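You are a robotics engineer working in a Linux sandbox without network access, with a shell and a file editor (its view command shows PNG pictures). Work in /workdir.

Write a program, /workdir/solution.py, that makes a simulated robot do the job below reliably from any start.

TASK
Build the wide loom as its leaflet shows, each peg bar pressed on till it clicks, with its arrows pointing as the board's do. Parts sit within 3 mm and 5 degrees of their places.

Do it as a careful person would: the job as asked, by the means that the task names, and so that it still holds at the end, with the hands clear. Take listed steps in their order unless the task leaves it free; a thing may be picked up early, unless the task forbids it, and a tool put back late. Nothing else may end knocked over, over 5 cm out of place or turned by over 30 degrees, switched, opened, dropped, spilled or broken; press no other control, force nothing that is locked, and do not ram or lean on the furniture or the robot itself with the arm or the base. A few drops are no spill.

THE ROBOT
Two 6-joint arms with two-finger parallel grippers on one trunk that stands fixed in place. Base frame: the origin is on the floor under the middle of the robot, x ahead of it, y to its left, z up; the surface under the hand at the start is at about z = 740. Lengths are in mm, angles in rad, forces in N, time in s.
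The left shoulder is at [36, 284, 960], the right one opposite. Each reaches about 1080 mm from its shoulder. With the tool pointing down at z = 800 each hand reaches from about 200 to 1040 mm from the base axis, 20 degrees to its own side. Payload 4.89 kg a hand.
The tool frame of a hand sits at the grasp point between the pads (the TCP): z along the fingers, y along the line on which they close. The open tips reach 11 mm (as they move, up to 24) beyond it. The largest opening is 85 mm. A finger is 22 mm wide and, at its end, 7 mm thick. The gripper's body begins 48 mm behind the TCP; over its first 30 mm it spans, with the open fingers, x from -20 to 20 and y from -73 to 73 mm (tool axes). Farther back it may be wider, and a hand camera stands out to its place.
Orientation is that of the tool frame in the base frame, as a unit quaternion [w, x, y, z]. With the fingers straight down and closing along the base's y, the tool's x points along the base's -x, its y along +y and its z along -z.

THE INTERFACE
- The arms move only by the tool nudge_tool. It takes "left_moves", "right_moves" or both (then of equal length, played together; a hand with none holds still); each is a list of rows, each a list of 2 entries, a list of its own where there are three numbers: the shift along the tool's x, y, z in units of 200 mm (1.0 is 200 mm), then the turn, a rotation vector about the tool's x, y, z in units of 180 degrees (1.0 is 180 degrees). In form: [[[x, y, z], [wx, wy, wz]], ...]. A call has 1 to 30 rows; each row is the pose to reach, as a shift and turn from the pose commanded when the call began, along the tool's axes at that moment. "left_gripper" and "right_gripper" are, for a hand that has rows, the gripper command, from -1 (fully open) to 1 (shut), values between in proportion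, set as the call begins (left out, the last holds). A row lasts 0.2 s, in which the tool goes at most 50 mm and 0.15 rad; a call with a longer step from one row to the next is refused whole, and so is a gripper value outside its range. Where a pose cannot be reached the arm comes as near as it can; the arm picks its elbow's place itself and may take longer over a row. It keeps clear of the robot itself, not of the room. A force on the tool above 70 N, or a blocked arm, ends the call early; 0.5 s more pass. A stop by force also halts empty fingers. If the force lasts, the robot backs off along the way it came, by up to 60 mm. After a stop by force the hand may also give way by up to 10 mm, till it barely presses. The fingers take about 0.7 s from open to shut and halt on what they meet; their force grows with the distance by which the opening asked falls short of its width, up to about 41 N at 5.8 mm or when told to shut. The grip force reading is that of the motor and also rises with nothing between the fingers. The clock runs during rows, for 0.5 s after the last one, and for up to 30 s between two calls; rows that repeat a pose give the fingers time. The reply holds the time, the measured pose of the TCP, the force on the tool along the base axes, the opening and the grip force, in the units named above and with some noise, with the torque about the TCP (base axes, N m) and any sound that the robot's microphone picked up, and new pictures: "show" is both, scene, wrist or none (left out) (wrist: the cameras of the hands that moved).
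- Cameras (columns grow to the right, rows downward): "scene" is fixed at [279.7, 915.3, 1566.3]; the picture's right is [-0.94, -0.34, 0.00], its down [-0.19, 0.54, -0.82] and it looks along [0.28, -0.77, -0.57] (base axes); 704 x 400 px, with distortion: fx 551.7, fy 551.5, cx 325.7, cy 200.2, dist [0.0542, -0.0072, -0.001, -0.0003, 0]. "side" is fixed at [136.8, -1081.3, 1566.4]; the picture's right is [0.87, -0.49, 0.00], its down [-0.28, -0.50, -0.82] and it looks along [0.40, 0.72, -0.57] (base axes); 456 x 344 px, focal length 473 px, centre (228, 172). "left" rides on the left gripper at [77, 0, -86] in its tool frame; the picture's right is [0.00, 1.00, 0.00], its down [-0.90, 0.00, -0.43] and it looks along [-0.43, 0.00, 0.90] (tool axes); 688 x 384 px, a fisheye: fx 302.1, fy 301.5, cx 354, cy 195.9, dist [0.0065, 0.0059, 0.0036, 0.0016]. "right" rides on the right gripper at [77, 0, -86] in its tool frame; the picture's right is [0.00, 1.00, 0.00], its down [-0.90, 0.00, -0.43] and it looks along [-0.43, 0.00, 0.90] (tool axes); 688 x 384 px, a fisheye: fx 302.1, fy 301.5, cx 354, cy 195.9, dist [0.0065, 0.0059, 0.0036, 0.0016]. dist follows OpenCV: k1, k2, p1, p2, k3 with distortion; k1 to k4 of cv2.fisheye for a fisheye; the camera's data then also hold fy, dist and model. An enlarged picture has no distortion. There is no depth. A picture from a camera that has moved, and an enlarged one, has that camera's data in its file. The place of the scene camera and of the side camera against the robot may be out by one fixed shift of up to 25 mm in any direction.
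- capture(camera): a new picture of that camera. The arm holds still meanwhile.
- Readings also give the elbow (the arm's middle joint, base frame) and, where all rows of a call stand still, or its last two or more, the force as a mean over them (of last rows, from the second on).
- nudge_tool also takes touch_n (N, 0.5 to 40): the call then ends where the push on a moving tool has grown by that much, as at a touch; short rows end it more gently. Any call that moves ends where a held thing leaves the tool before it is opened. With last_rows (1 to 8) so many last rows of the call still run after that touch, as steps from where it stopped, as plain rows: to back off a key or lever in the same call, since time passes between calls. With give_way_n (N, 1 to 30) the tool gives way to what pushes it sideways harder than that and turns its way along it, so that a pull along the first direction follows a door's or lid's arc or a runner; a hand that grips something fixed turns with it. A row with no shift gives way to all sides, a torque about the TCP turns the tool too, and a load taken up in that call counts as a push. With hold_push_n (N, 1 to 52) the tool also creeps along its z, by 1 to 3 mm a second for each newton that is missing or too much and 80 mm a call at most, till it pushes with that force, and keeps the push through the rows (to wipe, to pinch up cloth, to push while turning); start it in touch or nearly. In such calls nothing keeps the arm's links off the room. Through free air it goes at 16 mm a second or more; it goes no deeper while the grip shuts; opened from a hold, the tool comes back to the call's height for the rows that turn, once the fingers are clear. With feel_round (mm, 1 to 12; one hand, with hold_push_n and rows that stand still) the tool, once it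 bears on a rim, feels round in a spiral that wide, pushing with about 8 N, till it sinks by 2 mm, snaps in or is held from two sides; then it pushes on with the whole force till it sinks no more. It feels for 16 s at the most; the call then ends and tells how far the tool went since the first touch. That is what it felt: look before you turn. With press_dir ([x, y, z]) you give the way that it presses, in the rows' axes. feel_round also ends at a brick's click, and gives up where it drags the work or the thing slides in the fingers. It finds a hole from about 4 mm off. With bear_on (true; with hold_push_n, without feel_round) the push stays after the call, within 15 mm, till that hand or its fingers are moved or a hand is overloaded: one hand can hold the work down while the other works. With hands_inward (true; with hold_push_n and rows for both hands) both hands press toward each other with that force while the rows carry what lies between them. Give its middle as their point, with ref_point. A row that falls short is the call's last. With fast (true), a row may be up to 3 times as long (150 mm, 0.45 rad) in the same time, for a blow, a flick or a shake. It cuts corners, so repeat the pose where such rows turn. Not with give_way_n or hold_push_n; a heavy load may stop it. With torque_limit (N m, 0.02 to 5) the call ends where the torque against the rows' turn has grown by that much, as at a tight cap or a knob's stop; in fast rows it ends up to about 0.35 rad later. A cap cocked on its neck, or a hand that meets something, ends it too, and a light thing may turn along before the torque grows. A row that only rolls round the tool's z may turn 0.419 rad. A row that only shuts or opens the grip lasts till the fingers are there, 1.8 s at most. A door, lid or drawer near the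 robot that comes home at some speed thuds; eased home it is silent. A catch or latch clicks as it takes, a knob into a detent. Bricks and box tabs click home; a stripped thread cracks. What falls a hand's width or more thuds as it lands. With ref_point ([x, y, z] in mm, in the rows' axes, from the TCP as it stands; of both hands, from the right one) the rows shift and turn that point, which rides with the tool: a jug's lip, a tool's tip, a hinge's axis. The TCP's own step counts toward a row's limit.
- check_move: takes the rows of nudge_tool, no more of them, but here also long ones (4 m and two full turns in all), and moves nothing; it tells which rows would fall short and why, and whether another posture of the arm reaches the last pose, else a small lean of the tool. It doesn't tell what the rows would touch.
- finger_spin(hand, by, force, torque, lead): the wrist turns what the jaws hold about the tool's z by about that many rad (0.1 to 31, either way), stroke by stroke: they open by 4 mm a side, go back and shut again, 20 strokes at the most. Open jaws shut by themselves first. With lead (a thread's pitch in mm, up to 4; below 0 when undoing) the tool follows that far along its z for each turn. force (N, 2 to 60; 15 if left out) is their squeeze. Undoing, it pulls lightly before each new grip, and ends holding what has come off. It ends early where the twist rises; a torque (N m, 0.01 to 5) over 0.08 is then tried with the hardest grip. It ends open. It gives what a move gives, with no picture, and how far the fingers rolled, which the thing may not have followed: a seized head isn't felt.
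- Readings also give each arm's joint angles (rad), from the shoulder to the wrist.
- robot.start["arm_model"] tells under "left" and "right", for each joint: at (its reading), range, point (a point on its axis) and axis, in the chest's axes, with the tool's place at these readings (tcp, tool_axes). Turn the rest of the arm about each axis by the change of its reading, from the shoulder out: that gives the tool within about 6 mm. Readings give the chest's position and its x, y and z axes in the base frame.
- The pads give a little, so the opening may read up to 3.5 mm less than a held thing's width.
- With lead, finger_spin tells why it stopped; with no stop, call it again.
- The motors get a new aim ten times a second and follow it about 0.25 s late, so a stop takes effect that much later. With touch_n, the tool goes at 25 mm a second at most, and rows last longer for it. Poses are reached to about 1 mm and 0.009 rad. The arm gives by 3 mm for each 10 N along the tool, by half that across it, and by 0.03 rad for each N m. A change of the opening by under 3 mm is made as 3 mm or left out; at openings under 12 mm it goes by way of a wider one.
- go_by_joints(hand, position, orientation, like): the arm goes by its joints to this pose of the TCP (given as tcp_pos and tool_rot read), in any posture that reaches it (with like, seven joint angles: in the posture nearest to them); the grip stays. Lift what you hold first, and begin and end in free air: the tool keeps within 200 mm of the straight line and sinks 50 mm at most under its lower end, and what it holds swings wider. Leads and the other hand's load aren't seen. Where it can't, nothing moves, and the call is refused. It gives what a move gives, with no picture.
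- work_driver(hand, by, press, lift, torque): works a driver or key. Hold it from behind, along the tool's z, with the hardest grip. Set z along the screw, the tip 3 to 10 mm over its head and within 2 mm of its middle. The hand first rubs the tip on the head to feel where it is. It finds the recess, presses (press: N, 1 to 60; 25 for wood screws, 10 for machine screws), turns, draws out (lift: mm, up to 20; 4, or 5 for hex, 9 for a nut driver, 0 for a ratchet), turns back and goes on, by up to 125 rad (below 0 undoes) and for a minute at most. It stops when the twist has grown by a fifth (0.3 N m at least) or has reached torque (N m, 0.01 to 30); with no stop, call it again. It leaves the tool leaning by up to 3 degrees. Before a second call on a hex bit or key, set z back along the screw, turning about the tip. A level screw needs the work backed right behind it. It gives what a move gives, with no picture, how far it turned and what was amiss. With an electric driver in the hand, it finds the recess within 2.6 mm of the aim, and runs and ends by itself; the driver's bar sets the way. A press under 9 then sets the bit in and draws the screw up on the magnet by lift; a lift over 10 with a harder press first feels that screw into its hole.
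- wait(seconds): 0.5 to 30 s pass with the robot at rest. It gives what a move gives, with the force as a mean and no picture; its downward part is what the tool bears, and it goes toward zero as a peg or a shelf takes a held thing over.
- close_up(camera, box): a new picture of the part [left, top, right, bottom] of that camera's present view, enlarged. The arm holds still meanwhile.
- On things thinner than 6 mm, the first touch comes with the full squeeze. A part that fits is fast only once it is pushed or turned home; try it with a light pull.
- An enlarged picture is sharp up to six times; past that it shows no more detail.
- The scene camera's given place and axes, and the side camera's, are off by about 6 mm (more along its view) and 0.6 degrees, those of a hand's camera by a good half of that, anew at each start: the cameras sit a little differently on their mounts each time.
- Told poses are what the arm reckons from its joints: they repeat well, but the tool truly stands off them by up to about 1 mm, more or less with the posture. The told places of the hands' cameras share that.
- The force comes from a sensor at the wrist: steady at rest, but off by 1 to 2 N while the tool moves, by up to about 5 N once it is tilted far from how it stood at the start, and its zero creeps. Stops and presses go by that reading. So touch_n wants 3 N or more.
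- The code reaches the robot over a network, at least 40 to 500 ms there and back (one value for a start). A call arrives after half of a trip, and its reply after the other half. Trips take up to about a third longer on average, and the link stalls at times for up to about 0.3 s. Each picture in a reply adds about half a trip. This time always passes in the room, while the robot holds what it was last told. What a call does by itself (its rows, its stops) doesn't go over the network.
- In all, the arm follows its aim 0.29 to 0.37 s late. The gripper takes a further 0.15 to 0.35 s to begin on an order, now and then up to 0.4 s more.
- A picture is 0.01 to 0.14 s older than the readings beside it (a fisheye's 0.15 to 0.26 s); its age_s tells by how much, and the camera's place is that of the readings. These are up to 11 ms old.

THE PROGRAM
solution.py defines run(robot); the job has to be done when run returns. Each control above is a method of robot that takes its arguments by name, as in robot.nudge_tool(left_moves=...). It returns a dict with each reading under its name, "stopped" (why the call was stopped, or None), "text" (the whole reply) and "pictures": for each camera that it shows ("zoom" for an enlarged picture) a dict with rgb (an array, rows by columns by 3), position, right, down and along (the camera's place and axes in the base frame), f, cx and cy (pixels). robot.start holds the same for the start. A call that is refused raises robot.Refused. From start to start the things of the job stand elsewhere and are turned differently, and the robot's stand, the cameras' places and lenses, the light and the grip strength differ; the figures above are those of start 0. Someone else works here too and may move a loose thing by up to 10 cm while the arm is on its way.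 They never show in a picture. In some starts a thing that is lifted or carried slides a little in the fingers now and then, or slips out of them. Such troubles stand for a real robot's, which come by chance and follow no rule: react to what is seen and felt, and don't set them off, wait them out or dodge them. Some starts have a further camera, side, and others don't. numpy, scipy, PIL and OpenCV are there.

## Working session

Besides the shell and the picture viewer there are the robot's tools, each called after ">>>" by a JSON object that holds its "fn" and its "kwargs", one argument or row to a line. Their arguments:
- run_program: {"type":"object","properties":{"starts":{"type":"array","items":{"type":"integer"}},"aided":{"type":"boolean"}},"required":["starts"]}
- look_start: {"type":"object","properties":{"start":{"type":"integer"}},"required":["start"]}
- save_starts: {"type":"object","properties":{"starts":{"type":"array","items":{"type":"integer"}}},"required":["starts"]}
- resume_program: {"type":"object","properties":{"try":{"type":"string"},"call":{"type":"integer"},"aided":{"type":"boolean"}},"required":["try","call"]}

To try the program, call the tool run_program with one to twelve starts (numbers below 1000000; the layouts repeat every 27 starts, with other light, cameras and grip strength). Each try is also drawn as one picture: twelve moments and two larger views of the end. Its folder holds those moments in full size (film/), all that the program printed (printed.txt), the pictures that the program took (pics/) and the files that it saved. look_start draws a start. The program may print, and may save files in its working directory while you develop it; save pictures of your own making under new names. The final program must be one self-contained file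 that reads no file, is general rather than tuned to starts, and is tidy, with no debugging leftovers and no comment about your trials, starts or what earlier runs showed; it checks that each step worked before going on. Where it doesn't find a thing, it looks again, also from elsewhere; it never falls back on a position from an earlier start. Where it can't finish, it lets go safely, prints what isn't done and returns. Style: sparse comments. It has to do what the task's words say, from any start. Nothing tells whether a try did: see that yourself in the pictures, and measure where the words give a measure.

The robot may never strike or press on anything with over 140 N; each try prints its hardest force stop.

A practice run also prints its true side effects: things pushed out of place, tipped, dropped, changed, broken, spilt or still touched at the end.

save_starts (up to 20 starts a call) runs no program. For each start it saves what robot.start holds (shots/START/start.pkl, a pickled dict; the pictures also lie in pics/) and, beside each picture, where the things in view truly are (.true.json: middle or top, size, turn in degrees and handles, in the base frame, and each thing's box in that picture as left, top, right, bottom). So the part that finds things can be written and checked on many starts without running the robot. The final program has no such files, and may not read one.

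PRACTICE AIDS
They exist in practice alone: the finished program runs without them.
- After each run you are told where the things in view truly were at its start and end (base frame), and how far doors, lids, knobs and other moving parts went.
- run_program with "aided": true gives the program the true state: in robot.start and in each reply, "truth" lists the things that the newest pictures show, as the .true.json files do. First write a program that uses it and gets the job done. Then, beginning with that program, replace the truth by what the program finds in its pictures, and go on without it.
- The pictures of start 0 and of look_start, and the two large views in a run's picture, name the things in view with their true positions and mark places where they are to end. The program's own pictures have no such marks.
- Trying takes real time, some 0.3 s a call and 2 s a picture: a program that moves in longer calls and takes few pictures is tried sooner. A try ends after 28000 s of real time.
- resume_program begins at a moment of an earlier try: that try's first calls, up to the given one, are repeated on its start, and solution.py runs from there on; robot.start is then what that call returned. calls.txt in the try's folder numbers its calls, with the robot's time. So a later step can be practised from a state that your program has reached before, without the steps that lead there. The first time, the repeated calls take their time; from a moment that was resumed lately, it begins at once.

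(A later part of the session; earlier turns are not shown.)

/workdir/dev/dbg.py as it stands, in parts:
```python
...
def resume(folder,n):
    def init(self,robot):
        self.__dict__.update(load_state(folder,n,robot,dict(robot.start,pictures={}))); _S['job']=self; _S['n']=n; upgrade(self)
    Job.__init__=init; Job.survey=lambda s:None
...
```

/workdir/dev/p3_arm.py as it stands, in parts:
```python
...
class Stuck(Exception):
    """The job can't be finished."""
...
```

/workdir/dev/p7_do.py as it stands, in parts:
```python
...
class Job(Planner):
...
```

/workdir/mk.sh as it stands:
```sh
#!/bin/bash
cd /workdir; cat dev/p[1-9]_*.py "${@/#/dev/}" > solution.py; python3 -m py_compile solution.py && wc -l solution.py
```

```bash
cd /workdir && cat dev/p2_fit.py dev/p4_see.py
```

```text
# ---------------------------------------------------------------- fitting shapes to pictures

def camera_pose(picture):
    axes = np.column_stack([picture['right'], picture['down'], picture['along']])
    left, _, right = np.linalg.svd(axes)
    return frame(left @ right, picture['position'])


class View:
    """An enlarged picture, the corrected pose of its camera and the pixels that the hand hides."""

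    def __init__(self, picture, mount, hand_solids=()):
        self.rgb = np.asarray(picture['rgb'], np.float32)
        self.told = camera_pose(picture)
        self.f, self.centre = picture['f'], np.array([picture['cx'], picture['cy']])
        self.hand_solids = hand_solids
        self.set_mount(mount)

    def set_mount(self, mount):
        self.pose = self.told @ mount
        self.eye = self.pose[:3, 3]
        self.hidden = self.mask(self.hand_solids)

    def project(self, points):
        local = (points - self.eye) @ self.pose[:3, :3]
        return local[..., :2] / np.maximum(local[..., 2:], 1.0) * self.f + self.centre

    def mask(self, solids):
        mask = np.zeros(self.rgb.shape[:2], np.uint8)
        for solid in solids:
            if ((solid - self.eye) @ self.pose[:3, 2]).min() > 1.0:
                cv2.fillConvexPoly(mask, cv2.convexHull(np.clip(self.project(solid), -2e4, 2e4).astype(np.int32)), 1)
        return mask

    def sample(self, pixels, image=None, outside=0):
        pixels = np.atleast_3d(pixels[None] if pixels.ndim == 2 else pixels).astype(np.float32)
        if image is None:
            return cv2.remap(self.rgb, pixels, None, cv2.INTER_LINEAR, borderMode=cv2.BORDER_REPLICATE)
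        return cv2.remap(image, pixels, None, cv2.INTER_NEAREST, borderValue=outside)

    def sees(self, points):
        return self.sample(self.project(points), self.hidden, 1).reshape(points.shape[:-1]) == 0


def flatten(points, eye):
    """Where the lines of sight to the points cross a level plane 100 mm under the eye."""
    return (points[:, :2] - eye[:2]) * (100 / np.maximum(eye[2] - points[:, 2:], 1.0))


def contour(solid, eye):
    return solid[cv2.convexHull(flatten(solid, eye).astype(np.float32), returnPoints=False)[:, 0]]


def covered(points, loop, eye, margin):
    corners = flatten(loop, eye)
    sides = unit(np.roll(corners, -1, 0) - corners)
    normals = np.column_stack([sides[:, 1], -sides[:, 0]])
    return (flatten(points, eye) @ normals.T - (corners * normals).sum(1)).max(1) < margin


def walk(loop, spacing):
    """Evenly spaced points round a loop, with their directions."""
    sides = np.roll(loop, -1, 0) - loop
    lengths = np.linalg.norm(sides, axis=1)
    ends = np.cumsum(lengths)
    at = np.arange(spacing / 2, ends[-1], spacing)
    index = np.searchsorted(ends, at)
    directions = unit(sides[index])
    return loop[index] + directions * (at - ends[index] + lengths[index])[:, None], directions


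def outline(shape, pose, eye, screens=(), spacing=1.5, whole=False):
    """The edge points of a shape that the eye sees: place, direction and whether they belong to a mark.

    Pegs, studs and pins only hide edges, unless whole is set."""
    loops = [contour(apply(pose, solid), eye) for solid in [shape.core] + shape.knobs]
    others = [contour(solid, eye) for solid in screens]
    edges = [(loop, loops[:i] + loops[i + 1:], False) for i, loop in enumerate(loops if whole else loops[:1])]
    if unit(eye - apply(pose, (0, 0, shape.marks[0][0, 2]))) @ pose[:3, 2] > 0.4:
        edges += [(contour(apply(pose, mark), eye), loops[1:], True) for mark in shape.marks]
    found = []
    for loop, hiding, is_mark in edges:
        points, directions = walk(loop, spacing * (0.6 if is_mark else 1.0))
        keep = np.ones(len(points), bool)
        for other in hiding + others:
            keep &= ~covered(points, other, eye, 0.6 * 100 / (eye[2] - loop[0, 2]))
        found.append(np.column_stack([points, directions, np.full(len(points), is_mark)])[keep])
    found = np.vstack(found)
    return found[:, :3], found[:, 3:6], found[:, 6] > 0


def find_edges(view, shape, pose, reach, screens=(), whole=False):
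    """For each visible edge point: its place, the direction in which moving it moves its image outward, and how
    far out (mm) the edge in the picture lies, NaN where there is none."""
    distance = np.linalg.norm(pose[:3, 3] - view.eye)
    spacing = max(1.2, 3 * distance / view.f, (shape.high[0] - shape.low[0]) / 110)
    points, directions, is_mark = outline(shape, pose, view.eye, screens, spacing, whole)
    outward = unit(np.cross(points - view.eye, directions))
    points = points + outward * ~is_mark[:, None] * (shape.rounding + shape.blur * distance / view.f)
    if len(points):
        keep = view.sees(points + outward * (reach + 0.5)) & view.sees(points - outward * (reach + 0.5))
        points, directions, is_mark, outward = points[keep], directions[keep], is_mark[keep], outward[keep]
    if not len(points):
        return points, outward, np.zeros(0)
    pixels = view.project(points)
    along = unit(view.project(points + 0.1 * directions) - pixels)
    normals = np.column_stack([along[:, 1], -along[:, 0]])
    scale = ((view.project(points + 0.1 * outward) - pixels) * normals).sum(1) / 0.1
    normals, scale = normals * np.sign(scale)[:, None], np.abs(scale)
    span = int(np.ceil(reach * np.median(scale))) + 1
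    steps = np.arange(-span - 4, span + 5)
    grid = pixels[:, None] + steps[:, None] * normals[:, None]
    profile = sum(view.sample(grid + k * along[:, None]) for k in (-1, 0, 1)) / 3
    contrast = np.where(is_mark[:, None], shape.mark_contrast, shape.contrast)
    level = (np.log(profile + 12) * contrast[:, None]).sum(2)
    drop = (level[:, 2:-6] + level[:, 3:-5] - level[:, 5:-3] - level[:, 6:-2]) / 2
    light = np.log(profile.mean(2) + 12)
    drop += shape.crisp * np.abs(light[:, 3:-5] - light[:, 5:-3] - (light[:, 1:-7] - light[:, 7:-1]) / 3)
    best = np.argmax(np.minimum(drop, 0.6 + 0.2 * drop) * (1 - 0.4 * (steps[4:-4] / span) ** 2), 1)
    rows = np.arange(len(points))
    window = profile[rows[:, None], best[:, None] + np.arange(1, 8)]
    change = np.diff((window * (window[:, -2] - window[:, 1])[:, None]).sum(2), axis=1)
    change = np.maximum(change - 0.3 * change.max(1, keepdims=True), 0) + 1e-9
    offset = (best - span + change @ np.arange(-2.5, 3) / change.sum(1)) / scale
    offset[(drop[rows, best] < 0.07) | (best == 0) | (best == 2 * span)] = np.nan
    return points, outward, offset


def weights(misfit, scale):
    return np.nan_to_num(1 / (1 + (misfit / scale) ** 2) ** 2)


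def nudged(pose, step, pivot):
    return frame(None, pivot + step[:3]) @ turn(step[3:]) @ frame(None, -pivot) @ pose


ON_TABLE = (50, 50, 0.05, 0.0002, 0.0002, 1.0)
ANYHOW = (20, 20, 20, 0.5, 0.5, 0.5)

# A part that is expected in a view; screens are other solids in the way.
Sighting = collections.namedtuple('Sighting', 'view part screens whole', defaults=((), False))


def fit_together(sightings, reaches, freedom=ON_TABLE, axes=np.eye(3)):
    """Moves parts as one till their edges meet the pictures'. Freedom is how far (mm, rad, along the axes) they may be off.

    Returns the first part's pose, the share of the visible edge points that agree with it, and their number."""
    first = sightings[0].part
    motion, moved = np.eye(4), np.zeros(6)
    slack = np.kron(np.eye(2), axes) / freedom
    stiffness = 0.5 * slack @ slack.T
    pixel = np.mean([np.linalg.norm(first.middle - sighting.view.eye) / sighting.view.f for sighting in sightings])
    for reach in reaches:
        edges = [find_edges(view, part.shape, motion @ part.pose, reach, screens, whole) for view, part, screens, whole in sightings]
        points, outward, offset = map(np.concatenate, zip(*edges))
        if np.isfinite(offset).sum() < 12:
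            return motion @ first.pose, 0.0, len(points)
        pivot = apply(motion, first.middle)
        slopes = np.hstack([outward, np.cross(points - pivot, outward)])
        step = np.zeros(6)
        for scale in np.maximum(reach * np.array([1.5, 0.8, 0.5, 0.35]), 1.2 * pixel):
            weighted = slopes.T * weights(offset - slopes @ step, scale)
            step = np.linalg.solve(weighted @ slopes + stiffness, weighted @ np.nan_to_num(offset) - stiffness @ moved)
        motion, moved = nudged(motion, step, pivot), moved + step
    return motion @ first.pose, np.mean(np.abs(offset - slopes @ step) < 0.25 + 0.9 * pixel), len(points)


def fit(view, part, reaches, freedom=ON_TABLE, axes=np.eye(3), screens=(), whole=False):
    return fit_together([Sighting(view, part, screens, whole)], reaches, freedom, axes)


def fit_loom(view, board, fitted, reaches, screens=()):
    """Fits the board together with the parts on it, whose poses are given in its frame."""
    parts = [slot.moved(board) for slot in fitted]
    sightings = [Sighting(view, Part('board', board), [*screens] + [part.corners for part in parts])]
    for part in parts:
        if view.sees(part.spine).any():
            bars = [bar.corners for bar in parts if bar.kind != 'rail' and bar is not part]
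            sightings.append(Sighting(view, part, [*screens] + bars))
    return fit_together(sightings, reaches)


def calibrate(views, board):
    """The camera's true pose in its told frame, from views of the board that the hand took at several turns."""
    mount = np.eye(4)
    moved = np.zeros(9)
    stiffness = np.diag(1 / np.array([5, 5, 12, 0.01, 0.01, 0.01, 50, 50, 1.0]) ** 2)
    for reach in (6, 4, 2.5, 1.5, 1.0, 1.0):
        slopes, offsets = [], []
        for view in views:
            view.set_mount(mount)
            points, outward, offset = find_edges(view, SHAPES['board'], board, reach)
            by_camera = np.hstack([outward @ view.pose[:3, :3], np.cross(points - view.eye, outward) @ view.pose[:3, :3]])
            slopes.append(np.hstack([-by_camera, outward[:, :2], np.cross(points - board[:3, 3], outward)[:, 2:]]))
            offsets.append(offset)
        slopes, offset, step = np.vstack(slopes), np.concatenate(offsets), np.zeros(9)
        for scale in np.maximum(reach * np.array([1.5, 0.8, 0.5]), 0.8):
            weighted = slopes.T * weights(offset - slopes @ step, scale)
            step = np.linalg.solve(weighted @ slopes + stiffness, weighted @ np.nan_to_num(offset) - stiffness @ moved)
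        moved += step
        mount = mount @ shift(*step[:3]) @ turn(step[3:6])
        board = nudged(board, np.array([step[6], step[7], 0, 0, 0, step[8]]), board[:3, 3])
    return mount, board, np.mean(np.abs(offset - slopes @ step) < 0.8)


# ---------------------------------------------------------------- finding things

COLOURS = {'board': (29, 7, 0.25, 0.62), 'yellow': (44, 8, 0.45, 1), 'teal': (180, 22, 0.22, 1), 'pink': (-25, 16, 0.2, 1)}


class Overhead(View):
    """A view redrawn as if its camera looked straight down, so that a pixel spans STEP mm of the table."""
    STEP = 1.5

    def __init__(self, view):
        self.view, self.eye = view, view.eye
        self.pose = frame(np.diag([1, -1, -1]), view.eye)
        self.f = (view.eye[2] - TABLE_Z) / self.STEP
        half = int(1.5 * self.f)
        self.centre = np.array([half, half])
        pixels = np.dstack(np.meshgrid(np.arange(2 * half), np.arange(2 * half)))
        points = self.unproject(pixels, TABLE_Z)
        seen = view.sees(points) & (np.linalg.norm(pixels - half, axis=2) < half)
        left, top, width, height = cv2.boundingRect(seen.astype(np.uint8))
        crop = np.s_[top:top + height, left:left + width]
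        self.centre, self.seen = self.centre - (left, top), seen[crop]
        self.hidden = (~self.seen).astype(np.uint8)
        self.rgb = view.sample(view.project(points[crop]))
        self.hue, self.saturation, self.light = cv2.split(cv2.cvtColor(cv2.GaussianBlur(self.rgb, (0, 0), 0.6), cv2.COLOR_RGB2HSV))
        grey = cv2.resize(self.light * (self.seen & (self.saturation < 0.08)), None, fx=0.25, fy=0.25, interpolation=cv2.INTER_AREA)
        table = cv2.blur(cv2.morphologyEx(grey, cv2.MORPH_CLOSE, disc(21)), (5, 5))
        self.darkness = 1 - self.light / np.maximum(cv2.resize(table, (width, height)), 1)
        self.colours = {kind: self._coloured(kind) for kind in SHAPES}

    def unproject(self, pixels, z):
        flat = self.eye[:2] + (pixels - self.centre) * (1, -1) * (self.eye[2] - z) / self.f
        return np.concatenate([flat, np.full(flat.shape[:-1] + (1,), z)], -1)

    def _coloured(self, kind):
        """How much each pixel looks like that kind of part, from 0 to 1."""
        if kind == 'rail':
            return np.clip((self.darkness - 0.08) / 0.12, 0, 1) * (self.saturation < 0.2)
        hue, spread, low, high = COLOURS[kind]
        alike = (np.abs((self.hue - hue + 180) % 360 - 180) < spread) & (self.saturation > low) & (self.saturation <= high)
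        return alike.astype(np.float32)

    def strips(self, kind, length, width, rim, shrink, least):
        """The middles (pixels) and headings of patches of this colour and size (mm), the best first."""
        image = np.where(self.seen, self.colours[kind], np.float32(0.35))
        image = cv2.resize(image, None, fx=1 / shrink, fy=1 / shrink, interpolation=cv2.INTER_AREA)
        step = self.STEP * shrink
        half = int(np.hypot(length / 2 + rim[0], width / 2 + rim[1]) / step) + 1
        x, y = np.meshgrid(np.arange(-half, half + 1) * step, np.arange(half, -half - 1, -1) * step)
        angles = np.arange(0, np.pi, 12 / length)
        scores = []
        for angle in angles:
            u, v = np.abs(x * np.cos(angle) + y * np.sin(angle)), np.abs(y * np.cos(angle) - x * np.sin(angle))
            inner, outer = [np.clip((length / 2 + a - u) / step + 0.5, 0, 1) * np.clip((width / 2 + b - v) / step + 0.5, 0, 1)
                            for a, b in ((0, 0), rim)]
            kernel = inner / inner.sum() - 0.5 * (outer - inner) / (outer - inner).sum()
            scores.append(cv2.filter2D(image, -1, kernel.astype(np.float32), borderType=cv2.BORDER_CONSTANT))
        best, index = np.max(scores, 0), np.argmax(scores, 0)
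        rows, columns = np.nonzero((best == cv2.dilate(best, disc(30 / step))) & (best > least))
        order = np.argsort(-best[rows, columns])
        return [((np.array([c, r]) + 0.5) * shrink - 0.5, np.degrees(angles[index[r, c]])) for r, c in zip(rows[order], columns[order])]

    def hole_pairs(self, span):
        """The middles (pixels) and headings of grey strips between two dark dots that lie this far apart."""
        rim = disc(9) - np.pad(disc(7), 1) * disc(9)
        depth = (1 - self.light / np.maximum(cv2.erode(self.light, rim), 1)) * self.seen
        dots = np.argwhere((depth > 0.15) & (depth == cv2.dilate(depth, disc(7))))[:, ::-1]
        lengths = np.linalg.norm(dots[:, None] - dots, axis=2) * self.STEP
        grey = np.where(self.seen, self.saturation < 0.2, 0.8).astype(np.float32)
        pairs = [(dots[i], dots[j]) for i, j in np.argwhere(np.triu(np.abs(lengths - span) < 4.5))]
        return [((a + b) / 2, np.degrees(np.arctan2(a[1] - b[1], b[0] - a[0]))) for a, b in pairs
                if self.sample(np.linspace(a, b, 16), grey).mean() > 0.75]

    def match(self, part, reach):
        """Slides a part's silhouette over the picture. Returns it at the best place, the pixels gained and their share."""
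        silhouette = self.mask(part.solids).astype(np.float32)
        if part.upright and part.kind != 'rail':
            silhouette -= self.mask([apply(part.pose, mark) for mark in part.shape.marks])
        left, top, width, height = cv2.boundingRect((silhouette > 0).astype(np.uint8))
        if not width:
            return part, 0.0, 0.0
        silhouette = silhouette[top:top + height, left:left + width]
        likeness = (2 * self.colours[part.kind] - 1) * self.seen
        window = np.pad(likeness, reach)[top:top + height + 2 * reach, left:left + width + 2 * reach]
        _, gain, _, (x, y) = cv2.minMaxLoc(cv2.matchTemplate(window, silhouette, cv2.TM_CCORR))
        scale = (self.eye[2] - part.middle[2]) / self.f
        return part.moved(shift((x - reach) * scale, (reach - y) * scale)), gain, gain / silhouette.sum()


def disc(diameter):
    size = int(diameter) | 1
    return cv2.getStructuringElement(cv2.MORPH_ELLIPSE, (size, size))


def table_white(view):
    """The colour cast of a view that shows mostly the grey table."""
    points = np.array([(x, y, TABLE_Z) for x in range(420, 860, 8) for y in range(-300, 300, 8)])
    colours = view.sample(view.project(points))[0][view.sees(points)] + 1
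    colours /= colours.mean(1, keepdims=True)
    white = np.median(colours, 0)
    return np.median(colours[np.linalg.norm(colours - white, axis=1) < 0.1], 0)


def arrows_agree(view, part):
    """Above zero if the part's arrows are seen to point along its x axis, below zero if against it."""
    marks = np.array(part.shape.marks)
    wide = (0.6 * marks[:, (0, 2)] + 0.4 * marks.mean(1, keepdims=True)).reshape(-1, 3)
    points = apply(part.pose, np.array([wide, wide + (0.65 * np.ptp(marks[0, :, 0]), 0, 0)]))
    level = np.log(view.sample(view.project(points)) + 12) @ part.shape.mark_contrast
    visible = view.sees(points).all(0)
    return (level[0] - level[1])[visible].mean() if visible.any() else 0.0


def stud_contrast(view, rail):
    """How much the brightness varies where a rail's studs should be; its underside is smooth."""
    points = apply(rail.pose, [knob * (1, 1.1, 1) - (0, 0, 0.5) for knob in rail.shape.knobs])
    light, visible = np.log(view.sample(view.project(points)).mean(2) + 12), view.sees(points).all(1)
    return np.median(np.ptp(light, axis=1)[visible]) if visible.any() else np.inf


def wrong_way(view, part):
    """Whether a part that is taken to stand upright is in truth end for end (a bar) or upside down (a rail)."""
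    return part.upright and (stud_contrast(view, part) < 0.16 if part.kind == 'rail' else arrows_agree(view, part) < 0)


def find_board(overheads, fitted=()):
    """The board's pose, or None. Fitted are the parts on it, with their poses in its frame."""
    found = []
    for overhead in overheads:
        view = overhead.view
        scale = (view.eye[2] - TABLE_Z) / (view.eye[2] - TABLE_Z - BOARD_THICK)
        for pixel, yaw in overhead.strips('board', 250 * scale, 165 * scale, (20, 20), 3, 0.25)[:2]:
            for flip in (0, 180):
                pose = shift(*overhead.unproject(pixel, TABLE_Z + BOARD_THICK)[:2], TABLE_Z) @ turn_z(yaw + flip) @ shift(y=2.5)
                pose = fit(view, Part('board', pose), (20, 10, 5))[0]
                pose, agreement, count = fit_loom(view, pose, fitted, (4, 2))
                if agreement > 0.65 and count > 110 and arrows_agree(view, Part('board', pose)) > 0.15:
                    found.append((agreement ** 2 * count, len(found), pose))
    return max(found)[2] if found else None


def refit(view, guess, reaches, screens=()):
    """A part fitted to a view, and how well it agrees. A lying bar may lie flat or tipped, and either way round."""
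    guesses = [guess]
    if guess.kind != 'rail' and abs(abs(guess.roll) - 96) < 8:
        guesses.append(resting(guess.kind, guess.middle, heading(guess.pose), np.sign(guess.roll) * (90 + TIPPED) - guess.roll))
        guesses += [Part(part.kind, part.pose @ turn_z(180)) for part in guesses]
    best = guess, 0.0
    for part in guesses:
        if best[1] < 0.9:
            pose, agreement, _ = fit(view, part, reaches, screens=screens, whole=part.kind != 'rail')
            if agreement > best[1] + 0.04:
                best = Part(part.kind, pose), agreement
    return best


def examine(overhead, guess):
    """The part that is truly seen near a guess, or None."""
    view, rail = overhead.view, guess.kind == 'rail'
    part, agreement = refit(view, guess, (4, 2.5, 1.5))
    visible, share = view.sees(part.spine).mean(), overhead.match(part, 0)[2]
    if agreement < 0.73 or visible < 0.65 or share < (-0.5 if rail and agreement > 0.8 else 0.45):
        return None
    part.mark = (agreement + 0.5 * share) * visible * 300 / np.linalg.norm(part.middle - view.eye)
    if wrong_way(view, part):
        part.mark *= 0.0 if rail else 0.5
    return part if part.mark else None


def find_parts(overhead, kinds=KINDS):
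    """The parts that lie on the table in a view."""
    found = []
    scale = (overhead.eye[2] - TABLE_Z) / (overhead.eye[2] - TABLE_Z - 11)
    for kind in kinds:
        if kind == 'rail':
            for pixel, yaw in overhead.hole_pairs(126 * scale):
                found.append(examine(overhead, resting(kind, overhead.unproject(pixel, TABLE_Z + RAIL_THICK), yaw, 0)))
            continue
        for pixel, yaw in overhead.strips(kind, 99 * scale, 11, (10, 0), 2, 0.5)[:8]:
            position = overhead.unproject(pixel, TABLE_Z + 9)
            guesses = [overhead.match(resting(kind, position, yaw + flip, roll), 12) for roll in (0, 90) for flip in (0, 180)]
            best = max(gain for _, gain, _ in guesses)
            found += [examine(overhead, guess) for guess, gain, share in guesses if share > 0.25 and gain > 0.7 * best]
    kept = []
    for part in sorted(filter(None, found), key=lambda part: -part.mark):
        if not any(overlap(part, other) for other in kept):
            kept.append(part)
    return kept


def likely_axes(overheads, kind, near, known, count=5):
    """Poses whose x axes run through the streaks of that kind's colour which the known parts don't account for."""
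    images = []
    for overhead in overheads:
        colour = overhead.colours[kind]
        if kind == 'rail':
            wood = overhead.mask([part.solids[0] for part in known if part.kind == 'board'])
            colour = np.where(wood, np.float32(overhead.saturation < 0.2), colour)
        explained = cv2.dilate(overhead.mask([solid for part in known if part.kind == kind for solid in part.solids]), disc(3))
        images.append(cv2.GaussianBlur((2 * colour - 1) * (overhead.seen & (explained == 0)), (0, 0), 2.5))
    along = np.array([-1.2, *np.linspace(-0.9, 0.9, 11), 1.2]) * SHAPES[kind].high[0]
    counts = np.array([-1.0] + [1.0] * 11 + [-1.0]) / 11 / len(overheads)

    def scores(lines):
        yaw, pitch = lines[..., 3], lines[..., 4]
        directions = np.stack([np.cos(yaw) * np.cos(pitch), np.sin(yaw) * np.cos(pitch), np.sin(pitch)], -1)
        points = (lines[..., None, :3] + directions[..., None, :] * along[:, None]).reshape(-1, len(along), 3)
        seen = sum(overhead.sample(overhead.project(points), image) for overhead, image in zip(overheads, images)) @ counts
        return (seen - 0.05 * np.maximum(TABLE_Z + 4 - points[:, 1:-1, 2].min(1), 0)).reshape(yaw.shape)

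    random = np.random.default_rng(0)
    lines = random.uniform((-140, -140, 5, 0, -0.25), (140, 140, 65, np.pi, 0.25), (32000, 5)) + (*near, TABLE_Z, 0, 0)
    lines = lines[np.argsort(-scores(lines))[:100]]
    for spread in (1, 0.7, 0.5, 0.35, 0.25, 0.15):
        tries = lines[:, None] + spread * random.normal(size=(100, 300, 5)) * (8, 8, 10, 0.15, 0.15)
        lines = tries[np.arange(100), scores(tries).argmax(1)]
    kept = []
    for line in lines[np.argsort(-scores(lines))]:
        part = Part(kind, shift(*line[:3]) @ turn((0, 0, line[3])) @ turn((0, -line[4], 0)) @ shift(z=-6.5))
        if len(kept) < count and scores(line[None])[0] > 0.1 and not any(close(part.pose, other.pose, 12, 10) for other in kept):
            kept.append(part)
    return [part.pose @ shift(z=6.5) for part in kept]


def fit_anyhow(overheads, part, reaches, freedom=ANYHOW):
    """A part fitted to several views; its mark is the share of its edge points that agree. Also returns their number."""
    pose, agreement, count = fit_together([Sighting(overhead.view, part, (), True) for overhead in overheads], reaches, freedom)
    return Part(part.kind, pose, agreement), count


def sunk(part, others):
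    """How deep a part reaches into the table or the others' bodies."""
    low, high = part.shape.body[0], part.shape.body[-1]
    body = list(itertools.product(*(np.linspace(a, b, count) for a, b, count in zip(low, high, (13, 5, 3)))))
    points = np.vstack([*part.solids, apply(part.pose, body)])
    depths = [TABLE_Z - points[:, 2]]
    for other in others:
        middle, half = other.shape.boxes[0]
        depths.append((half - np.abs(apply(inverse(other.pose), points) - middle)).min(1))
    return np.max(depths)


def ends_agree(overheads, part):
    """The share of a part's crosswise edges that the views bear out; a mere shadow has none."""
    _, outward, offset = map(np.concatenate, zip(*[find_edges(each.view, part.shape, part.pose, 2, whole=True) for each in overheads]))
    crosswise = np.abs(outward @ part.pose[:3, 0]) > 0.7
    return np.sum(np.abs(offset[crosswise]) < 0.8) / max(crosswise.sum(), 1)


def over_board(board, points):
    return (np.abs(apply(inverse(board), points) - SHAPES['board'].middle)[:, :2] < (123, 80)).all(1).any()


def locate(overheads, kind, near, known):
    """A part that has fallen anyhow near a point, from several views of it, or None."""
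    board = next(part.pose for part in known if part.kind == 'board')

    def plausible(part, depth):
        if kind == 'rail' and part.pose[2, 2] > 0.6 and np.median([stud_contrast(overhead.view, part) for overhead in overheads]) < 0.2:
            return False
        return sunk(part, known) < depth

    def ranked(guesses, reaches, freedom=ANYHOW):
        results = [fit_anyhow(overheads, part, reaches, freedom) for part in guesses]
        return [part for part, count in sorted(results, key=lambda result: (0.35 - result[0].mark) * result[1] ** 0.5)]

    turns = [turn_x(roll) for roll in range(0, 360, 30)] + [turn_x(roll) @ turn_z(180) for roll in (-30, 0, 30)]
    axes = likely_axes(overheads, kind, near, known)
    rough = ranked([Part(kind, axis @ way @ shift(z=-6.5)) for axis in axes for way in turns], (9, 6, 4, 2.5))
    free = ranked([part for part in rough if plausible(part, 5)][:8], (4, 2.5, 1.5, 1.2))
    free = [part for part in free if plausible(part, 3)][:1]
    level = [resting(kind, part.middle, heading(part.pose), roll, TABLE_Z + BOARD_THICK * over_board(board, [part.middle]))
             for part in rough[:1] + free for roll in (RAIL_ROLLS if kind == 'rail' else BAR_ROLLS)]
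    level = [part for part in ranked(level, (5, 3, 2, 1.2), ON_TABLE) if plausible(part, 2)][:1]
    found = [part for part in free + level if part.mark >= 0.66 and ends_agree(overheads, part) > 0.45]
    return max(found, key=lambda part: part.mark + 0.08 * (part in level), default=None)


def overlap(a, b):
    """Whether two parts take up the same room, so that they are one and the same."""
    return any((np.linalg.norm(one[:, None, :2] - other[:, :2], axis=2).min(1) < within).mean() > 0.3
               for one, other, within in ((a.spine, b.spine, 12), (a.keel, b.keel, 7.5)))


def is_gone(overhead, part):
    """Whether a view shows the place of a part, and shows it empty."""
    if overhead.sees(part.spine).mean() < 0.7 or overhead.match(part, 5)[2] > 0:
        return False
    return fit(overhead.view, part, (5, 2))[1] < 0.6


def spacing(a, b):
    return np.linalg.norm(a.spine[:, None, :2] - b.spine[:, :2], axis=2).min()
```

```bash
cd /workdir && ls runs | tail -20; ls runs/029_start54 | grep '^s0' | tr '\n' ' '; echo; grep -n "" runs/029_start54/log.txt | sed -n '/#30[0-9] /,/#34[0-9] /p' | cut -c1-170 | head -50; echo; ls runs/029_start56 | grep '^s0' | tr '\n' ' '
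```

```text
025_start45
025_start46
025_start47
025_start48
025_start49
025_start50
025_start51
025_start52
025_start53
026_start1
027_start25
028_start25
029_start54
029_start56
029_start58
029_start60
029_start62
029_start64
029_start66
029_start70
s0031.pkl s0033.pkl s0042.pkl s0051.pkl s0054.pkl s0062.pkl s0072.pkl s0075.pkl s0083.pkl s0093.pkl s0096.pkl s0104.pkl s0113.pkl s0117.pkl s0124.pkl s0139.pkl s0143.pkl s0152.pkl s0153.pkl s0161.pkl s0168.pkl s0183.pkl s0187.pkl s0194.pkl s0200.pkl s0203.pkl s0210.pkl s0213.pkl s0221.pkl s0230.pkl s0232.pkl s0237.pkl s0239.pkl s0246.pkl s0260.pkl s0263.pkl s0270.pkl s0278.pkl s0285.pkl s0290.pkl s0293.pkl s0300.pkl s0304.pkl s0311.pkl s0320.pkl s0328.pkl s0337.pkl s0344.pkl s0354.pkl s0361.pkl s0370.pkl s0378.pkl s0389.pkl s0397.pkl s0406.pkl s0413.pkl s0424.pkl s0431.pkl s0440.pkl s0448.pkl s0450.pkl s0457.pkl s0463.pkl s0466.pkl s0473.pkl s0476.pkl s0481.pkl s0483.pkl s0490.pkl s0505.pkl s0508.pkl s0516.pkl s0522.pkl s0525.pkl s0534.pkl s0536.pkl s0543.pkl s0546.pkl s0553.pkl s0559.pkl s0562.pkl s0569.pkl s0574.pkl s0576.pkl s0583.pkl s0589.pkl s0591.pkl s0598.pkl s0604.pkl s0606.pkl s0613.pkl s0618.pkl s0620.pkl s0627.pkl s0632.pkl s0634.pkl s0641.pkl s0646.pkl s0648.pkl s0658.pkl s0663.pkl s0665.pkl s0673.pkl s0678.pkl s0680.pkl s0687.pkl s0693.pkl s0695.pkl s0702.pkl s0707.pkl s0709.pkl s0716.pkl s0718.pkl s0725.pkl s0732.pkl s0737.pkl s0739.pkl s0746.pkl s0751.pkl s0753.pkl s0760.pkl s0765.pkl s0767.pkl s0774.pkl s0780.pkl s0782.pkl s0789.pkl s0795.pkl s0797.pkl s0805.pkl s0810.pkl s0812.pkl s0819.pkl s0824.pkl s0826.pkl s0833.pkl s0838.pkl s0840.pkl s0847.pkl s0853.pkl s0855.pkl s0862.pkl s0867.pkl s0869.pkl s0876.pkl s0881.pkl s0883.pkl s0891.pkl s0896.pkl s0898.pkl s0905.pkl s0910.pkl s0912.pkl s0919.pkl s0925.pkl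 s0927.pkl s0934.pkl s0939.pkl s0941.pkl s0948.pkl s0953.pkl s0955.pkl s0962.pkl s0968.pkl s0970.pkl s0977.pkl s0982.pkl s0984.pkl s0992.pkl s0997.pkl s0999.pkl 
170: 648.0 #300    gap 67.3/67.3
171: 654.5 #302 DROP 7 teal [ 55. -25.  85.]
172: 657.8 #304 !! step Trouble the part left the fingers
173: 657.8 #304 PRINT Trying again: the part left the fingers
174: 663.2 #307 look [ 581. -170.] right [589 -181 900 lean 0] loose 6 miss {'teal': 1}
175: 668.3 #309 look [ 581. -170.] right [570 -175 900 lean 0] loose 6 miss {'teal': 1}
176: 673.8 #311 look [ 581. -170.] right [578 -158 899 lean 0] loose 6 miss {'teal': 1}
177: 673.8 #311 LOCATE teal teal@578,-159 y-34 r-25 m0.95 z47 pitch -0 9.4s
178: 673.8 #311 PICK right teal@578,-159 y-34 r-25 m4.00 use 3 cost 28 [575 -154 827 lean 0]
179: 694.4 #315    fit teal (0.1 -0.1 -0.1 | -0.0 -0.0 0.1) 0.91 205
180: 696.0 #316    settle [-0.1  0.2 -0.1]
181: 698.8 #317 FORGET teal@587,-203 y-34 r-25 m0.00
182: 700.6 #318    feel 4 -> True [0.3 0.3 4.8]
183: 705.9 #320    gap 0.0/0.0
184: 714.2 #324 look [ 587. -203.] right [594 -214 900 lean 0] loose 6 miss {'teal': 1}
185: 719.6 #326 look [ 587. -203.] right [575 -208 900 lean 0] loose 6 miss {'teal': 1}
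186: 725.3 #328 look [ 587. -203.] right [584 -190 900 lean 1] loose 6 miss {'teal': 1}
187: 725.3 #328 LOCATE teal teal@578,-160 y-34 r-26 m0.95 z47 pitch -0 10.7s
188: 725.3 #328 PICK right teal@578,-160 y-34 r-26 m4.00 use 3 cost 28 [575 -155 827 lean 0]
189: 749.9 #332    fit teal (0.2 -0.0 -0.0 | -0.0 -0.0 0.0) 0.98 466
190: 751.5 #333    settle [-0.3  0.2 -0.1]
191: 754.3 #334 FORGET teal@587,-204 y-34 r-26 m0.00
192: 756.1 #335    feel 4 -> True [-0.1 -0.1  4.7]
193: 761.4 #337    gap 0.0/0.0
194: 766.6 #340 look [ 587. -204.] right [594 -216 899 lean 0] loose 6 miss {'teal': 1}

s0031.pkl s0033.pkl s0041.pkl s0051.pkl s0054.pkl s0062.pkl s0072.pkl s0075.pkl s0079.pkl s0086.pkl s0095.pkl s0104.pkl s0107.pkl s0115.pkl s0124.pkl s0127.pkl s0134.pkl s0139.pkl s0142.pkl s0149.pkl s0165.pkl s0169.pkl s0178.pkl s0183.pkl s0186.pkl s0195.pkl s0210.pkl s0213.pkl s0220.pkl s0223.pkl s0230.pkl s0239.pkl s0245.pkl s0248.pkl s0255.pkl s0261.pkl s0264.pkl s0272.pkl s0290.pkl s0293.pkl s0296.pkl s0303.pkl s0309.pkl s0312.pkl s0319.pkl s0322.pkl s0330.pkl s0336.pkl s0342.pkl s0345.pkl s0352.pkl s0371.pkl s0374.pkl s0381.pkl s0387.pkl s0390.pkl s0397.pkl s0400.pkl s0407.pkl s0412.pkl s0419.pkl s0428.pkl s0435.pkl s0444.pkl s0448.pkl s0454.pkl s0461.pkl s0468.pkl s0476.pkl s0479.pkl s0485.pkl s0491.pkl s0494.pkl s0500.pkl s0508.pkl s0516.pkl s0518.pkl s0520.pkl s0522.pkl s0526.pkl s0533.pkl s0547.pkl s0550.pkl s0558.pkl s0564.pkl s0567.pkl s0575.pkl s0578.pkl s0585.pkl s0588.pkl s0595.pkl s0600.pkl s0602.pkl s0609.pkl s0614.pkl s0617.pkl s0624.pkl s0638.pkl s0642.pkl s0649.pkl s0655.pkl s0658.pkl s0665.pkl s0668.pkl s0675.pkl s0684.pkl s0689.pkl s0692.pkl s0699.pkl s0715.pkl s0718.pkl s0725.pkl s0731.pkl s0734.pkl s0741.pkl s0744.pkl s0751.pkl s0759.pkl s0774.pkl s0778.pkl s0785.pkl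 s0790.pkl s0793.pkl s0800.pkl s0803.pkl s0811.pkl s0818.pkl s0832.pkl s0835.pkl s0842.pkl s0848.pkl s0851.pkl s0858.pkl s0861.pkl s0868.pkl s0876.pkl 
```

```bash
cd /workdir && cat > dev/res.py <<'EOF'

resume('/workdir/runs/029_start54',311)
_i2=Job.install
def install(self,goal):
    _i2(self,goal)
    if len(self.fitted)>=9: raise Stuck('test over')
Job.install=install
_s2=Job.step
def step(self):
    if _S['n']>311+200: raise Stuck('test over (too long)')
    _s2(self)
Job.step=step
EOF
./mk.sh dbg.py res.py
```

```text
1818 solution.py
```

>>> {"fn": "resume_program", "kwargs": {
  "try": "029_start54",
  "call": 311,
  "aided": true
}}

```text
start 54: the program ran to its end; ended at 846 s after 78 calls; force stops 0; side effects: none; picture: runs/030_start54/film.png
truly, at the start (base frame, mm): loom board middle [540.0, -116.0, 755.0], turned -34.0 degrees; stud rail middle [853.0, -167.0, 748.0], turned -9.0 degrees; stud rail middle [871.0, -1.0, 748.0], turned 175.0 degrees; stud rail middle [905.0, -210.0, 748.0], turned 5.0 degrees; stud rail middle [519.0, 135.0, 748.0], turned 118.0 degrees; pink peg bar middle [742.0, -143.0, 748.0], turned -99.0 degrees; pink peg bar middle [726.0, 122.0, 753.0], turned -84.0 degrees; teal peg bar middle [686.0, -435.0, 748.0], turned -160.0 degrees; teal peg bar middle [777.0, 206.0, 748.0], turned 179.0 degrees; yellow peg bar middle [758.0, -311.0, 748.0], turned -119.0 degrees; yellow peg bar middle [796.0, 99.0, 753.0], turned -113.0 degrees; teal peg bar middle [903.0, -394.0, 748.0], turned 32.0 degrees; teal peg bar middle [920.0, 179.0, 748.0], turned 78.0 degrees; pink peg bar middle [604.0, 222.0, 748.0], turned -175.0 degrees; pink peg bar middle [611.0, -326.0, 748.0], turned -126.0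 degrees; large gear middle [666.0, -555.0, 767.0], turned -90.0 degrees
truly, at the end (base frame, mm): loom board middle [540.0, -116.0, 755.0], turned -34.0 degrees; stud rail middle [562.0, -128.0, 768.0], turned 146.0 degrees; stud rail middle [521.0, -100.0, 768.0], turned 146.0 degrees; stud rail middle [603.0, -157.0, 768.0], turned 145.0 degrees; stud rail middle [480.0, -72.0, 768.0], turned 146.0 degrees; pink peg bar middle [742.0, -143.0, 748.0], turned -99.0 degrees; pink peg bar middle [726.0, 122.0, 753.0], turned -84.0 degrees; teal peg bar middle [573.0, -165.0, 785.0], turned -34.0 degrees; teal peg bar middle [600.0, -125.0, 785.0], turned -35.0 degrees; yellow peg bar middle [578.0, -139.0, 785.0], turned -35.0 degrees; yellow peg bar middle [496.0, -83.0, 785.0], turned -34.0 degrees; teal peg bar middle [490.0, -108.0, 785.0], turned -34.0 degrees; teal peg bar middle [920.0, 179.0, 748.0], turned 78.0 degrees; pink peg bar middle [604.0, 222.0, 748.0], turned -175.0 degrees; pink peg bar middle [609.0, -325.0, 748.0], turned -128.0 degrees; large gear middle [666.0, -555.0, 767.0], turned -90.0 degrees
fitted 9 ['test over', 'teal parts not fitted: 1', 'pink parts not fitted: 4']
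```

```bash
cd /workdir && cut -c1-170 runs/030_start54/log.txt
```

```text
 673.9 #311 PICK right teal@578,-159 y-34 r-25 m4.00 use 2 cost 175 [588 -162 811 lean 14]
 683.7 #315    fit teal (0.0 0.3 0.1 | 0.0 0.0 -0.0) 0.98 425
 685.3 #316    settle [ 0.5  0.  -0.2]
 691.8 #319    gap 67.3/67.3
 691.8 #319 PUT teal@635,40 y-60 r0 m0.00 [633 28 776 lean 12]
 702.4 #322    feel 5 -> True [0.6 0.3 5.5]
 707.6 #326 look [635.  40.] right [631 37 871 lean 0] loose 7 miss {}
 707.6 #326 PICK right teal@635,41 y-60 r0 m1.86 use 0 cost 10 [640 32 778 lean 0]
 712.8 #329    fit teal (-0.3 0.0 -0.0 | 0.0 0.0 0.1) 0.94 398
 714.4 #330    settle [-0.1  0.   0.2]
 720.9 #333    gap 67.3/67.3
 720.9 #333 INSTALL teal [ 55. -24.]
 723.8 #335    fit teal (0.4 -0.0 -0.6 | -1.4 0.2 0.0) 0.99 272
 723.8 #335    fit board (-0.2 0.2 -0.0 | 0.0 0.0 -0.1) 0.91 972
 728.2 #338    fit teal (0.2 0.0 -0.2 | -0.1 -0.0 -0.0) 1.00 272
 728.2 #338    fit board (0.3 -0.4 0.0 | 0.0 0.0 0.0) 0.96 897
 729.9 #339    settle [ 0.4  0.  -0.1  0.2 -0.3 -0.4]
 733.4 #340    feel 7 -> True [0.6 0.2 6.3]
 736.6 #342    press
 743.0 #345    feel 7 -> True [0.4 0.1 9.4]
 743.0 #346    heard snap
 745.0 #346    feel 14 -> True [ 0.2 -0.1 12.7]
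 746.8 #347 PRINT Fitted part 8 of 14 (teal)
 752.5 #350 look [ 903. -395.] right [900 -394 870 lean 0] loose 6 miss {}
 752.5 #350 PICK right teal@903,-394 y31 r90 m1.72 use 1 cost 93 [902 -412 761 lean 20]
 761.4 #353    fit teal (0.3 -0.0 0.7 | -0.0 0.3 -0.0) 0.95 436
 763.1 #354    settle [-0.   0.2 -0.3]
 769.9 #357    gap 67.3/67.3
 769.9 #357 PUT teal@490,-300 y180 r6 m0.00 [500 -313 769 lean 64]
 774.9 #359    STOP stopped in row 9 (right hand): the held thing left the tool; [ 600. -338.  876.]
 777.2 #359 !! put_down Trouble the part left the fingers
 777.2 #359 PRINT Trying again: the part left the fingers
 786.6 #363 look [ 600. -338.] right [605 -350 900 lean 0] loose 6 miss {}
 792.5 #365 look [ 600. -338.] right [587 -340 900 lean 0] loose 6 miss {}
 797.8 #367 look [ 600. -338.] right [600 -325 900 lean 0] loose 6 miss {}
 797.8 #367 PICK right teal@675,-326 y98 r-0 m1.51 use 0 cost 20 [676 -336 778 lean 0]
 804.8 #370    fit teal (0.3 0.2 -0.0 | -0.0 0.0 0.1) 0.96 393
 806.5 #371    settle [0.6 0.  0.2]
 812.9 #374    gap 67.3/67.3
 812.9 #374 INSTALL teal [-45. -24.]
 818.0 #376    fit teal (-0.1 0.9 -0.1 | 1.3 -0.2 0.1) 0.96 277
 818.0 #376    fit board (0.1 0.2 0.1 | -0.0 -0.0 0.1) 0.90 1413
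 822.4 #379    fit teal (0.3 0.0 -0.2 | 0.3 -0.2 0.0) 0.96 279
 822.4 #379    fit board (-0.1 0.1 0.1 | -0.0 -0.0 0.0) 0.89 1322
 824.1 #380    settle [ 0.2 -0.3 -0.2  0.3 -0.2  0.4]
 827.5 #381    feel 7 -> True [-0.1  0.1  6.8]
 830.7 #383    press
 837.2 #386    feel 7 -> True [0.2 0.  9.2]
 837.2 #387    heard snap
 839.0 #387    feel 14 -> True [ 0.5  0.8 12.6]
 840.8 #388 PRINT Fitted part 9 of 14 (teal)
 840.8 #388 !! step Stuck test over
 845.6 #389 PRINT Not done: test over; teal parts not fitted: 1; pink parts not fitted: 4
 845.6 #389 END fitted 9
```

```bash
cd /workdir && sed -n '/#407 /,/#560 /p' runs/029_start56/log.txt | grep -v "   fit \|settle" | cut -c1-170 | head -90
```

```text
 913.5 #407 look [684.   5.] left [693 15 901 lean 0] loose 5 miss {'teal': 1}
 913.5 #407 LOCATE teal teal@679,12 y-67 r0 m0.89 z71 pitch 0 11.7s
 913.5 #407 PICK right teal@679,12 y-67 r0 m4.00 use 0 cost 11 [682 3 836 lean 0]
 941.9 #412 FORGET teal@679,12 y-67 r0 m4.00
 941.9 #412 !! pick Trouble a part does not lie as it was seen
 941.9 #412 PRINT Trying again: a part does not lie as it was seen
 952.1 #415 look [679.  12.] left [674 0 899 lean 0] loose 5 miss {'teal': 1}
 957.7 #417 look [679.  12.] left [667 20 900 lean 0] loose 5 miss {'teal': 1}
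 963.2 #419 look [679.  12.] left [688 21 900 lean 1] loose 5 miss {'teal': 1}
 963.2 #419 LOCATE teal teal@699,11 y94 r70 m0.70 z51 pitch -0 9.8s
 963.2 #419 PICK left teal@699,11 y94 r70 m4.00 use 3 cost 43 [709 3 826 lean 0]
 990.8 #425 FORGET teal@694,81 y94 r70 m0.00
 992.7 #426    feel 4 -> True [ 0.  -0.1  3.6]
1000.0 #428    gap 0.0/0.0
1005.8 #431 look [694.  81.] left [690 69 899 lean 0] loose 5 miss {'teal': 1}
1011.5 #433 look [694.  81.] left [683 87 900 lean 0] loose 5 miss {'teal': 1}
1016.7 #435 look [694.  81.] left [702 91 900 lean 0] loose 5 miss {'teal': 1}
1016.7 #435 LOCATE teal teal@698,13 y-86 r-72 m0.72 z51 pitch -0 8.7s
1016.7 #435 PICK left teal@698,13 y-86 r-72 m4.00 use 2 cost 540 [706 -21 812 lean 33]
1044.5 #443    heard pop
1049.2 #444 !! pick Trouble the fingers did not get hold of a part
1049.2 #444 PRINT Trying again: the fingers did not get hold of a part
1057.8 #448 look [698.  13.] left [695 15 870 lean 0] loose 6 miss {}
1057.8 #448 FORGET teal@698,13 y-86 r-72 m0.00
1063.3 #450 look [698.  13.] left [693 2 900 lean 0] loose 5 miss {'teal': 1}
1068.8 #452 look [698.  13.] left [687 20 900 lean 0] loose 5 miss {'teal': 1}
1074.3 #454 look [698.  13.] left [707 23 900 lean 0] loose 5 miss {'teal': 1}
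1074.3 #454 LOCATE teal teal@694,14 y-86 r-46 m0.80 z54 pitch 0 9.7s
1074.3 #454 PICK left teal@694,14 y-86 r-46 m4.00 use 3 cost 35 [700 15 833 lean 0]
1100.3 #459 FORGET teal@691,59 y-86 r-46 m0.00
1102.7 #460    feel 4 -> False [ 0.9 -0.3  0.4]
1104.4 #461    gap 0.0/0.0
1109.5 #464 look [691.  59.] left [686 47 899 lean 0] loose 5 miss {'teal': 1}
1115.2 #466 look [691.  59.] left [680 65 900 lean 0] loose 5 miss {'teal': 1}
1120.4 #468 look [691.  59.] left [699 69 900 lean 0] loose 5 miss {'teal': 1}
1120.4 #468 LOCATE teal teal@695,14 y-86 r-60 m0.71 z52 pitch -0 9.8s
1120.4 #468 PICK right teal@695,14 y-86 r-60 m4.00 use 2 cost 533 [691 44 805 lean 45]
1151.2 #476    feel 7 -> True [ 0.3  0.1 17.8]
1151.2 #476 !! pick Trouble something is in the way
1151.2 #476 PRINT Trying again: something is in the way
1162.9 #479 look [695.  13.] left [691 15 870 lean 0] loose 6 miss {}
1162.9 #479 FORGET teal@695,13 y-86 r-60 m0.00
1168.4 #481 look [695.  13.] left [691 -0 900 lean 0] loose 5 miss {'teal': 1}
1174.1 #483 look [695.  13.] left [685 20 900 lean 0] loose 5 miss {'teal': 1}
1179.6 #485 look [695.  13.] left [704 22 900 lean 0] loose 5 miss {'teal': 1}
1179.6 #485 LOCATE teal teal@694,14 y-86 r-61 m0.71 z52 pitch -0 9.3s
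1179.6 #485 PICK left teal@694,14 y-86 r-61 m4.00 use 2 cost 494 [692 34 804 lean 0]
1199.9 #491    feel 7 -> True [ 0.4 -0.4 17.5]
1199.9 #491 !! pick Trouble something is in the way
1199.9 #491 PRINT Trying again: something is in the way
1205.2 #494 look [694.  14.] left [690 16 870 lean 0] loose 6 miss {}
1205.2 #494 FORGET teal@694,14 y-86 r-61 m0.00
1210.7 #496 look [694.  14.] left [690 2 900 lean 0] loose 5 miss {'teal': 1}
1216.5 #498 look [694.  14.] left [683 21 900 lean 0] loose 5 miss {'teal': 1}
1221.9 #500 look [694.  14.] left [704 22 900 lean 0] loose 5 miss {'teal': 1}
1221.9 #500 LOCATE teal teal@694,14 y-86 r-62 m0.74 z52 pitch -0 9.9s
1221.9 #500 PICK left teal@694,14 y-86 r-62 m4.00 use 2 cost 541 [702 -20 811 lean 33]
1246.4 #508    heard pop
1248.1 #508 !! pick Trouble the part left the fingers
1248.1 #508 PRINT Trying again: the part left the fingers
1259.8 #512 look [701. -21.] right [709 -31 900 lean 0] loose 5 miss {'teal': 1}
1265.5 #514 look [701. -21.] right [690 -28 900 lean 0] loose 5 miss {'teal': 1}
1270.7 #516 look [701. -21.] right [696 -9 900 lean 0] loose 5 miss {'teal': 1}
1270.7 #516 LOCATE teal None 11.1s
1286.6 #518 look [650   0] right [632 -12 930 lean 0] loose 5 miss {'teal': 1}
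1290.6 #520 look [850   0] right [831 -10 928 lean 0] loose 5 miss {'teal': 1}
1294.5 #522 look [ 650 -200] right [645 -222 930 lean 0] loose 5 miss {'teal': 1}
1303.0 #525    heard thud
1305.1 #526 look [650 200] left [630 208 931 lean 0] loose 6 miss {}
1305.1 #526 PICK left teal@575,198 y-2 r-0 m1.52 use 0 cost 15 [585 198 778 lean 0]
1321.0 #533    gap 67.1/67.3
1321.0 #533 INSTALL teal [ 55. -24.]
1335.0 #540    feel 7 -> True [-0.  -0.2  7. ]
1338.7 #542    press
1345.3 #545    feel 7 -> True [ 0.1 -0.1  9.1]
1345.3 #546    heard snap
1347.5 #546    feel 14 -> True [ 0.6 -0.6 12.8]
1349.3 #547 PRINT Fitted part 9 of 14 (teal)
1358.1 #550 look [ 467. -245.] right [463 -246 869 lean 0] loose 5 miss {}
1358.1 #550 PICK right teal@468,-245 y40 r90 m1.88 use 1 cost 64 [485 -251 761 lean 30]
1378.0 #558    gap 67.1/67.3
1378.0 #558 PUT teal@465,-145 y-150 r0 m0.00 [464 -161 769 lean 60]
1394.2 #562    feel 5 -> True [-0.  -0.   6.2]
1404.2 #567 look [ 465. -145.] right [461 -147 871 lean 0] loose 5 miss {}
1404.2 #567 PICK right teal@467,-144 y-150 r0 m1.88 use 0 cost 10 [458 -149 778 lean 0]
1421.3 #575    gap 67.1/67.3
1424.7 #576 DROP 9 teal [57. 15. 84.]
1428.0 #578 !! step Trouble the part left the fingers
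1428.0 #578 PRINT Trying again: the part left the fingers
1434.7 #581 look [697. -87.] right [705 -97 901 lean 0] loose 4 miss {'teal': 1}
```

```bash
cd /workdir && cat > dev/res.py <<'EOF'

resume('/workdir/runs/029_start56',419)
_s2=Job.step
def step(self):
    if _S['n']>419+450: raise Stuck('test over (too long)')
    _s2(self)
Job.step=step
EOF
./mk.sh dbg.py res.py
```

```text
1813 solution.py
```

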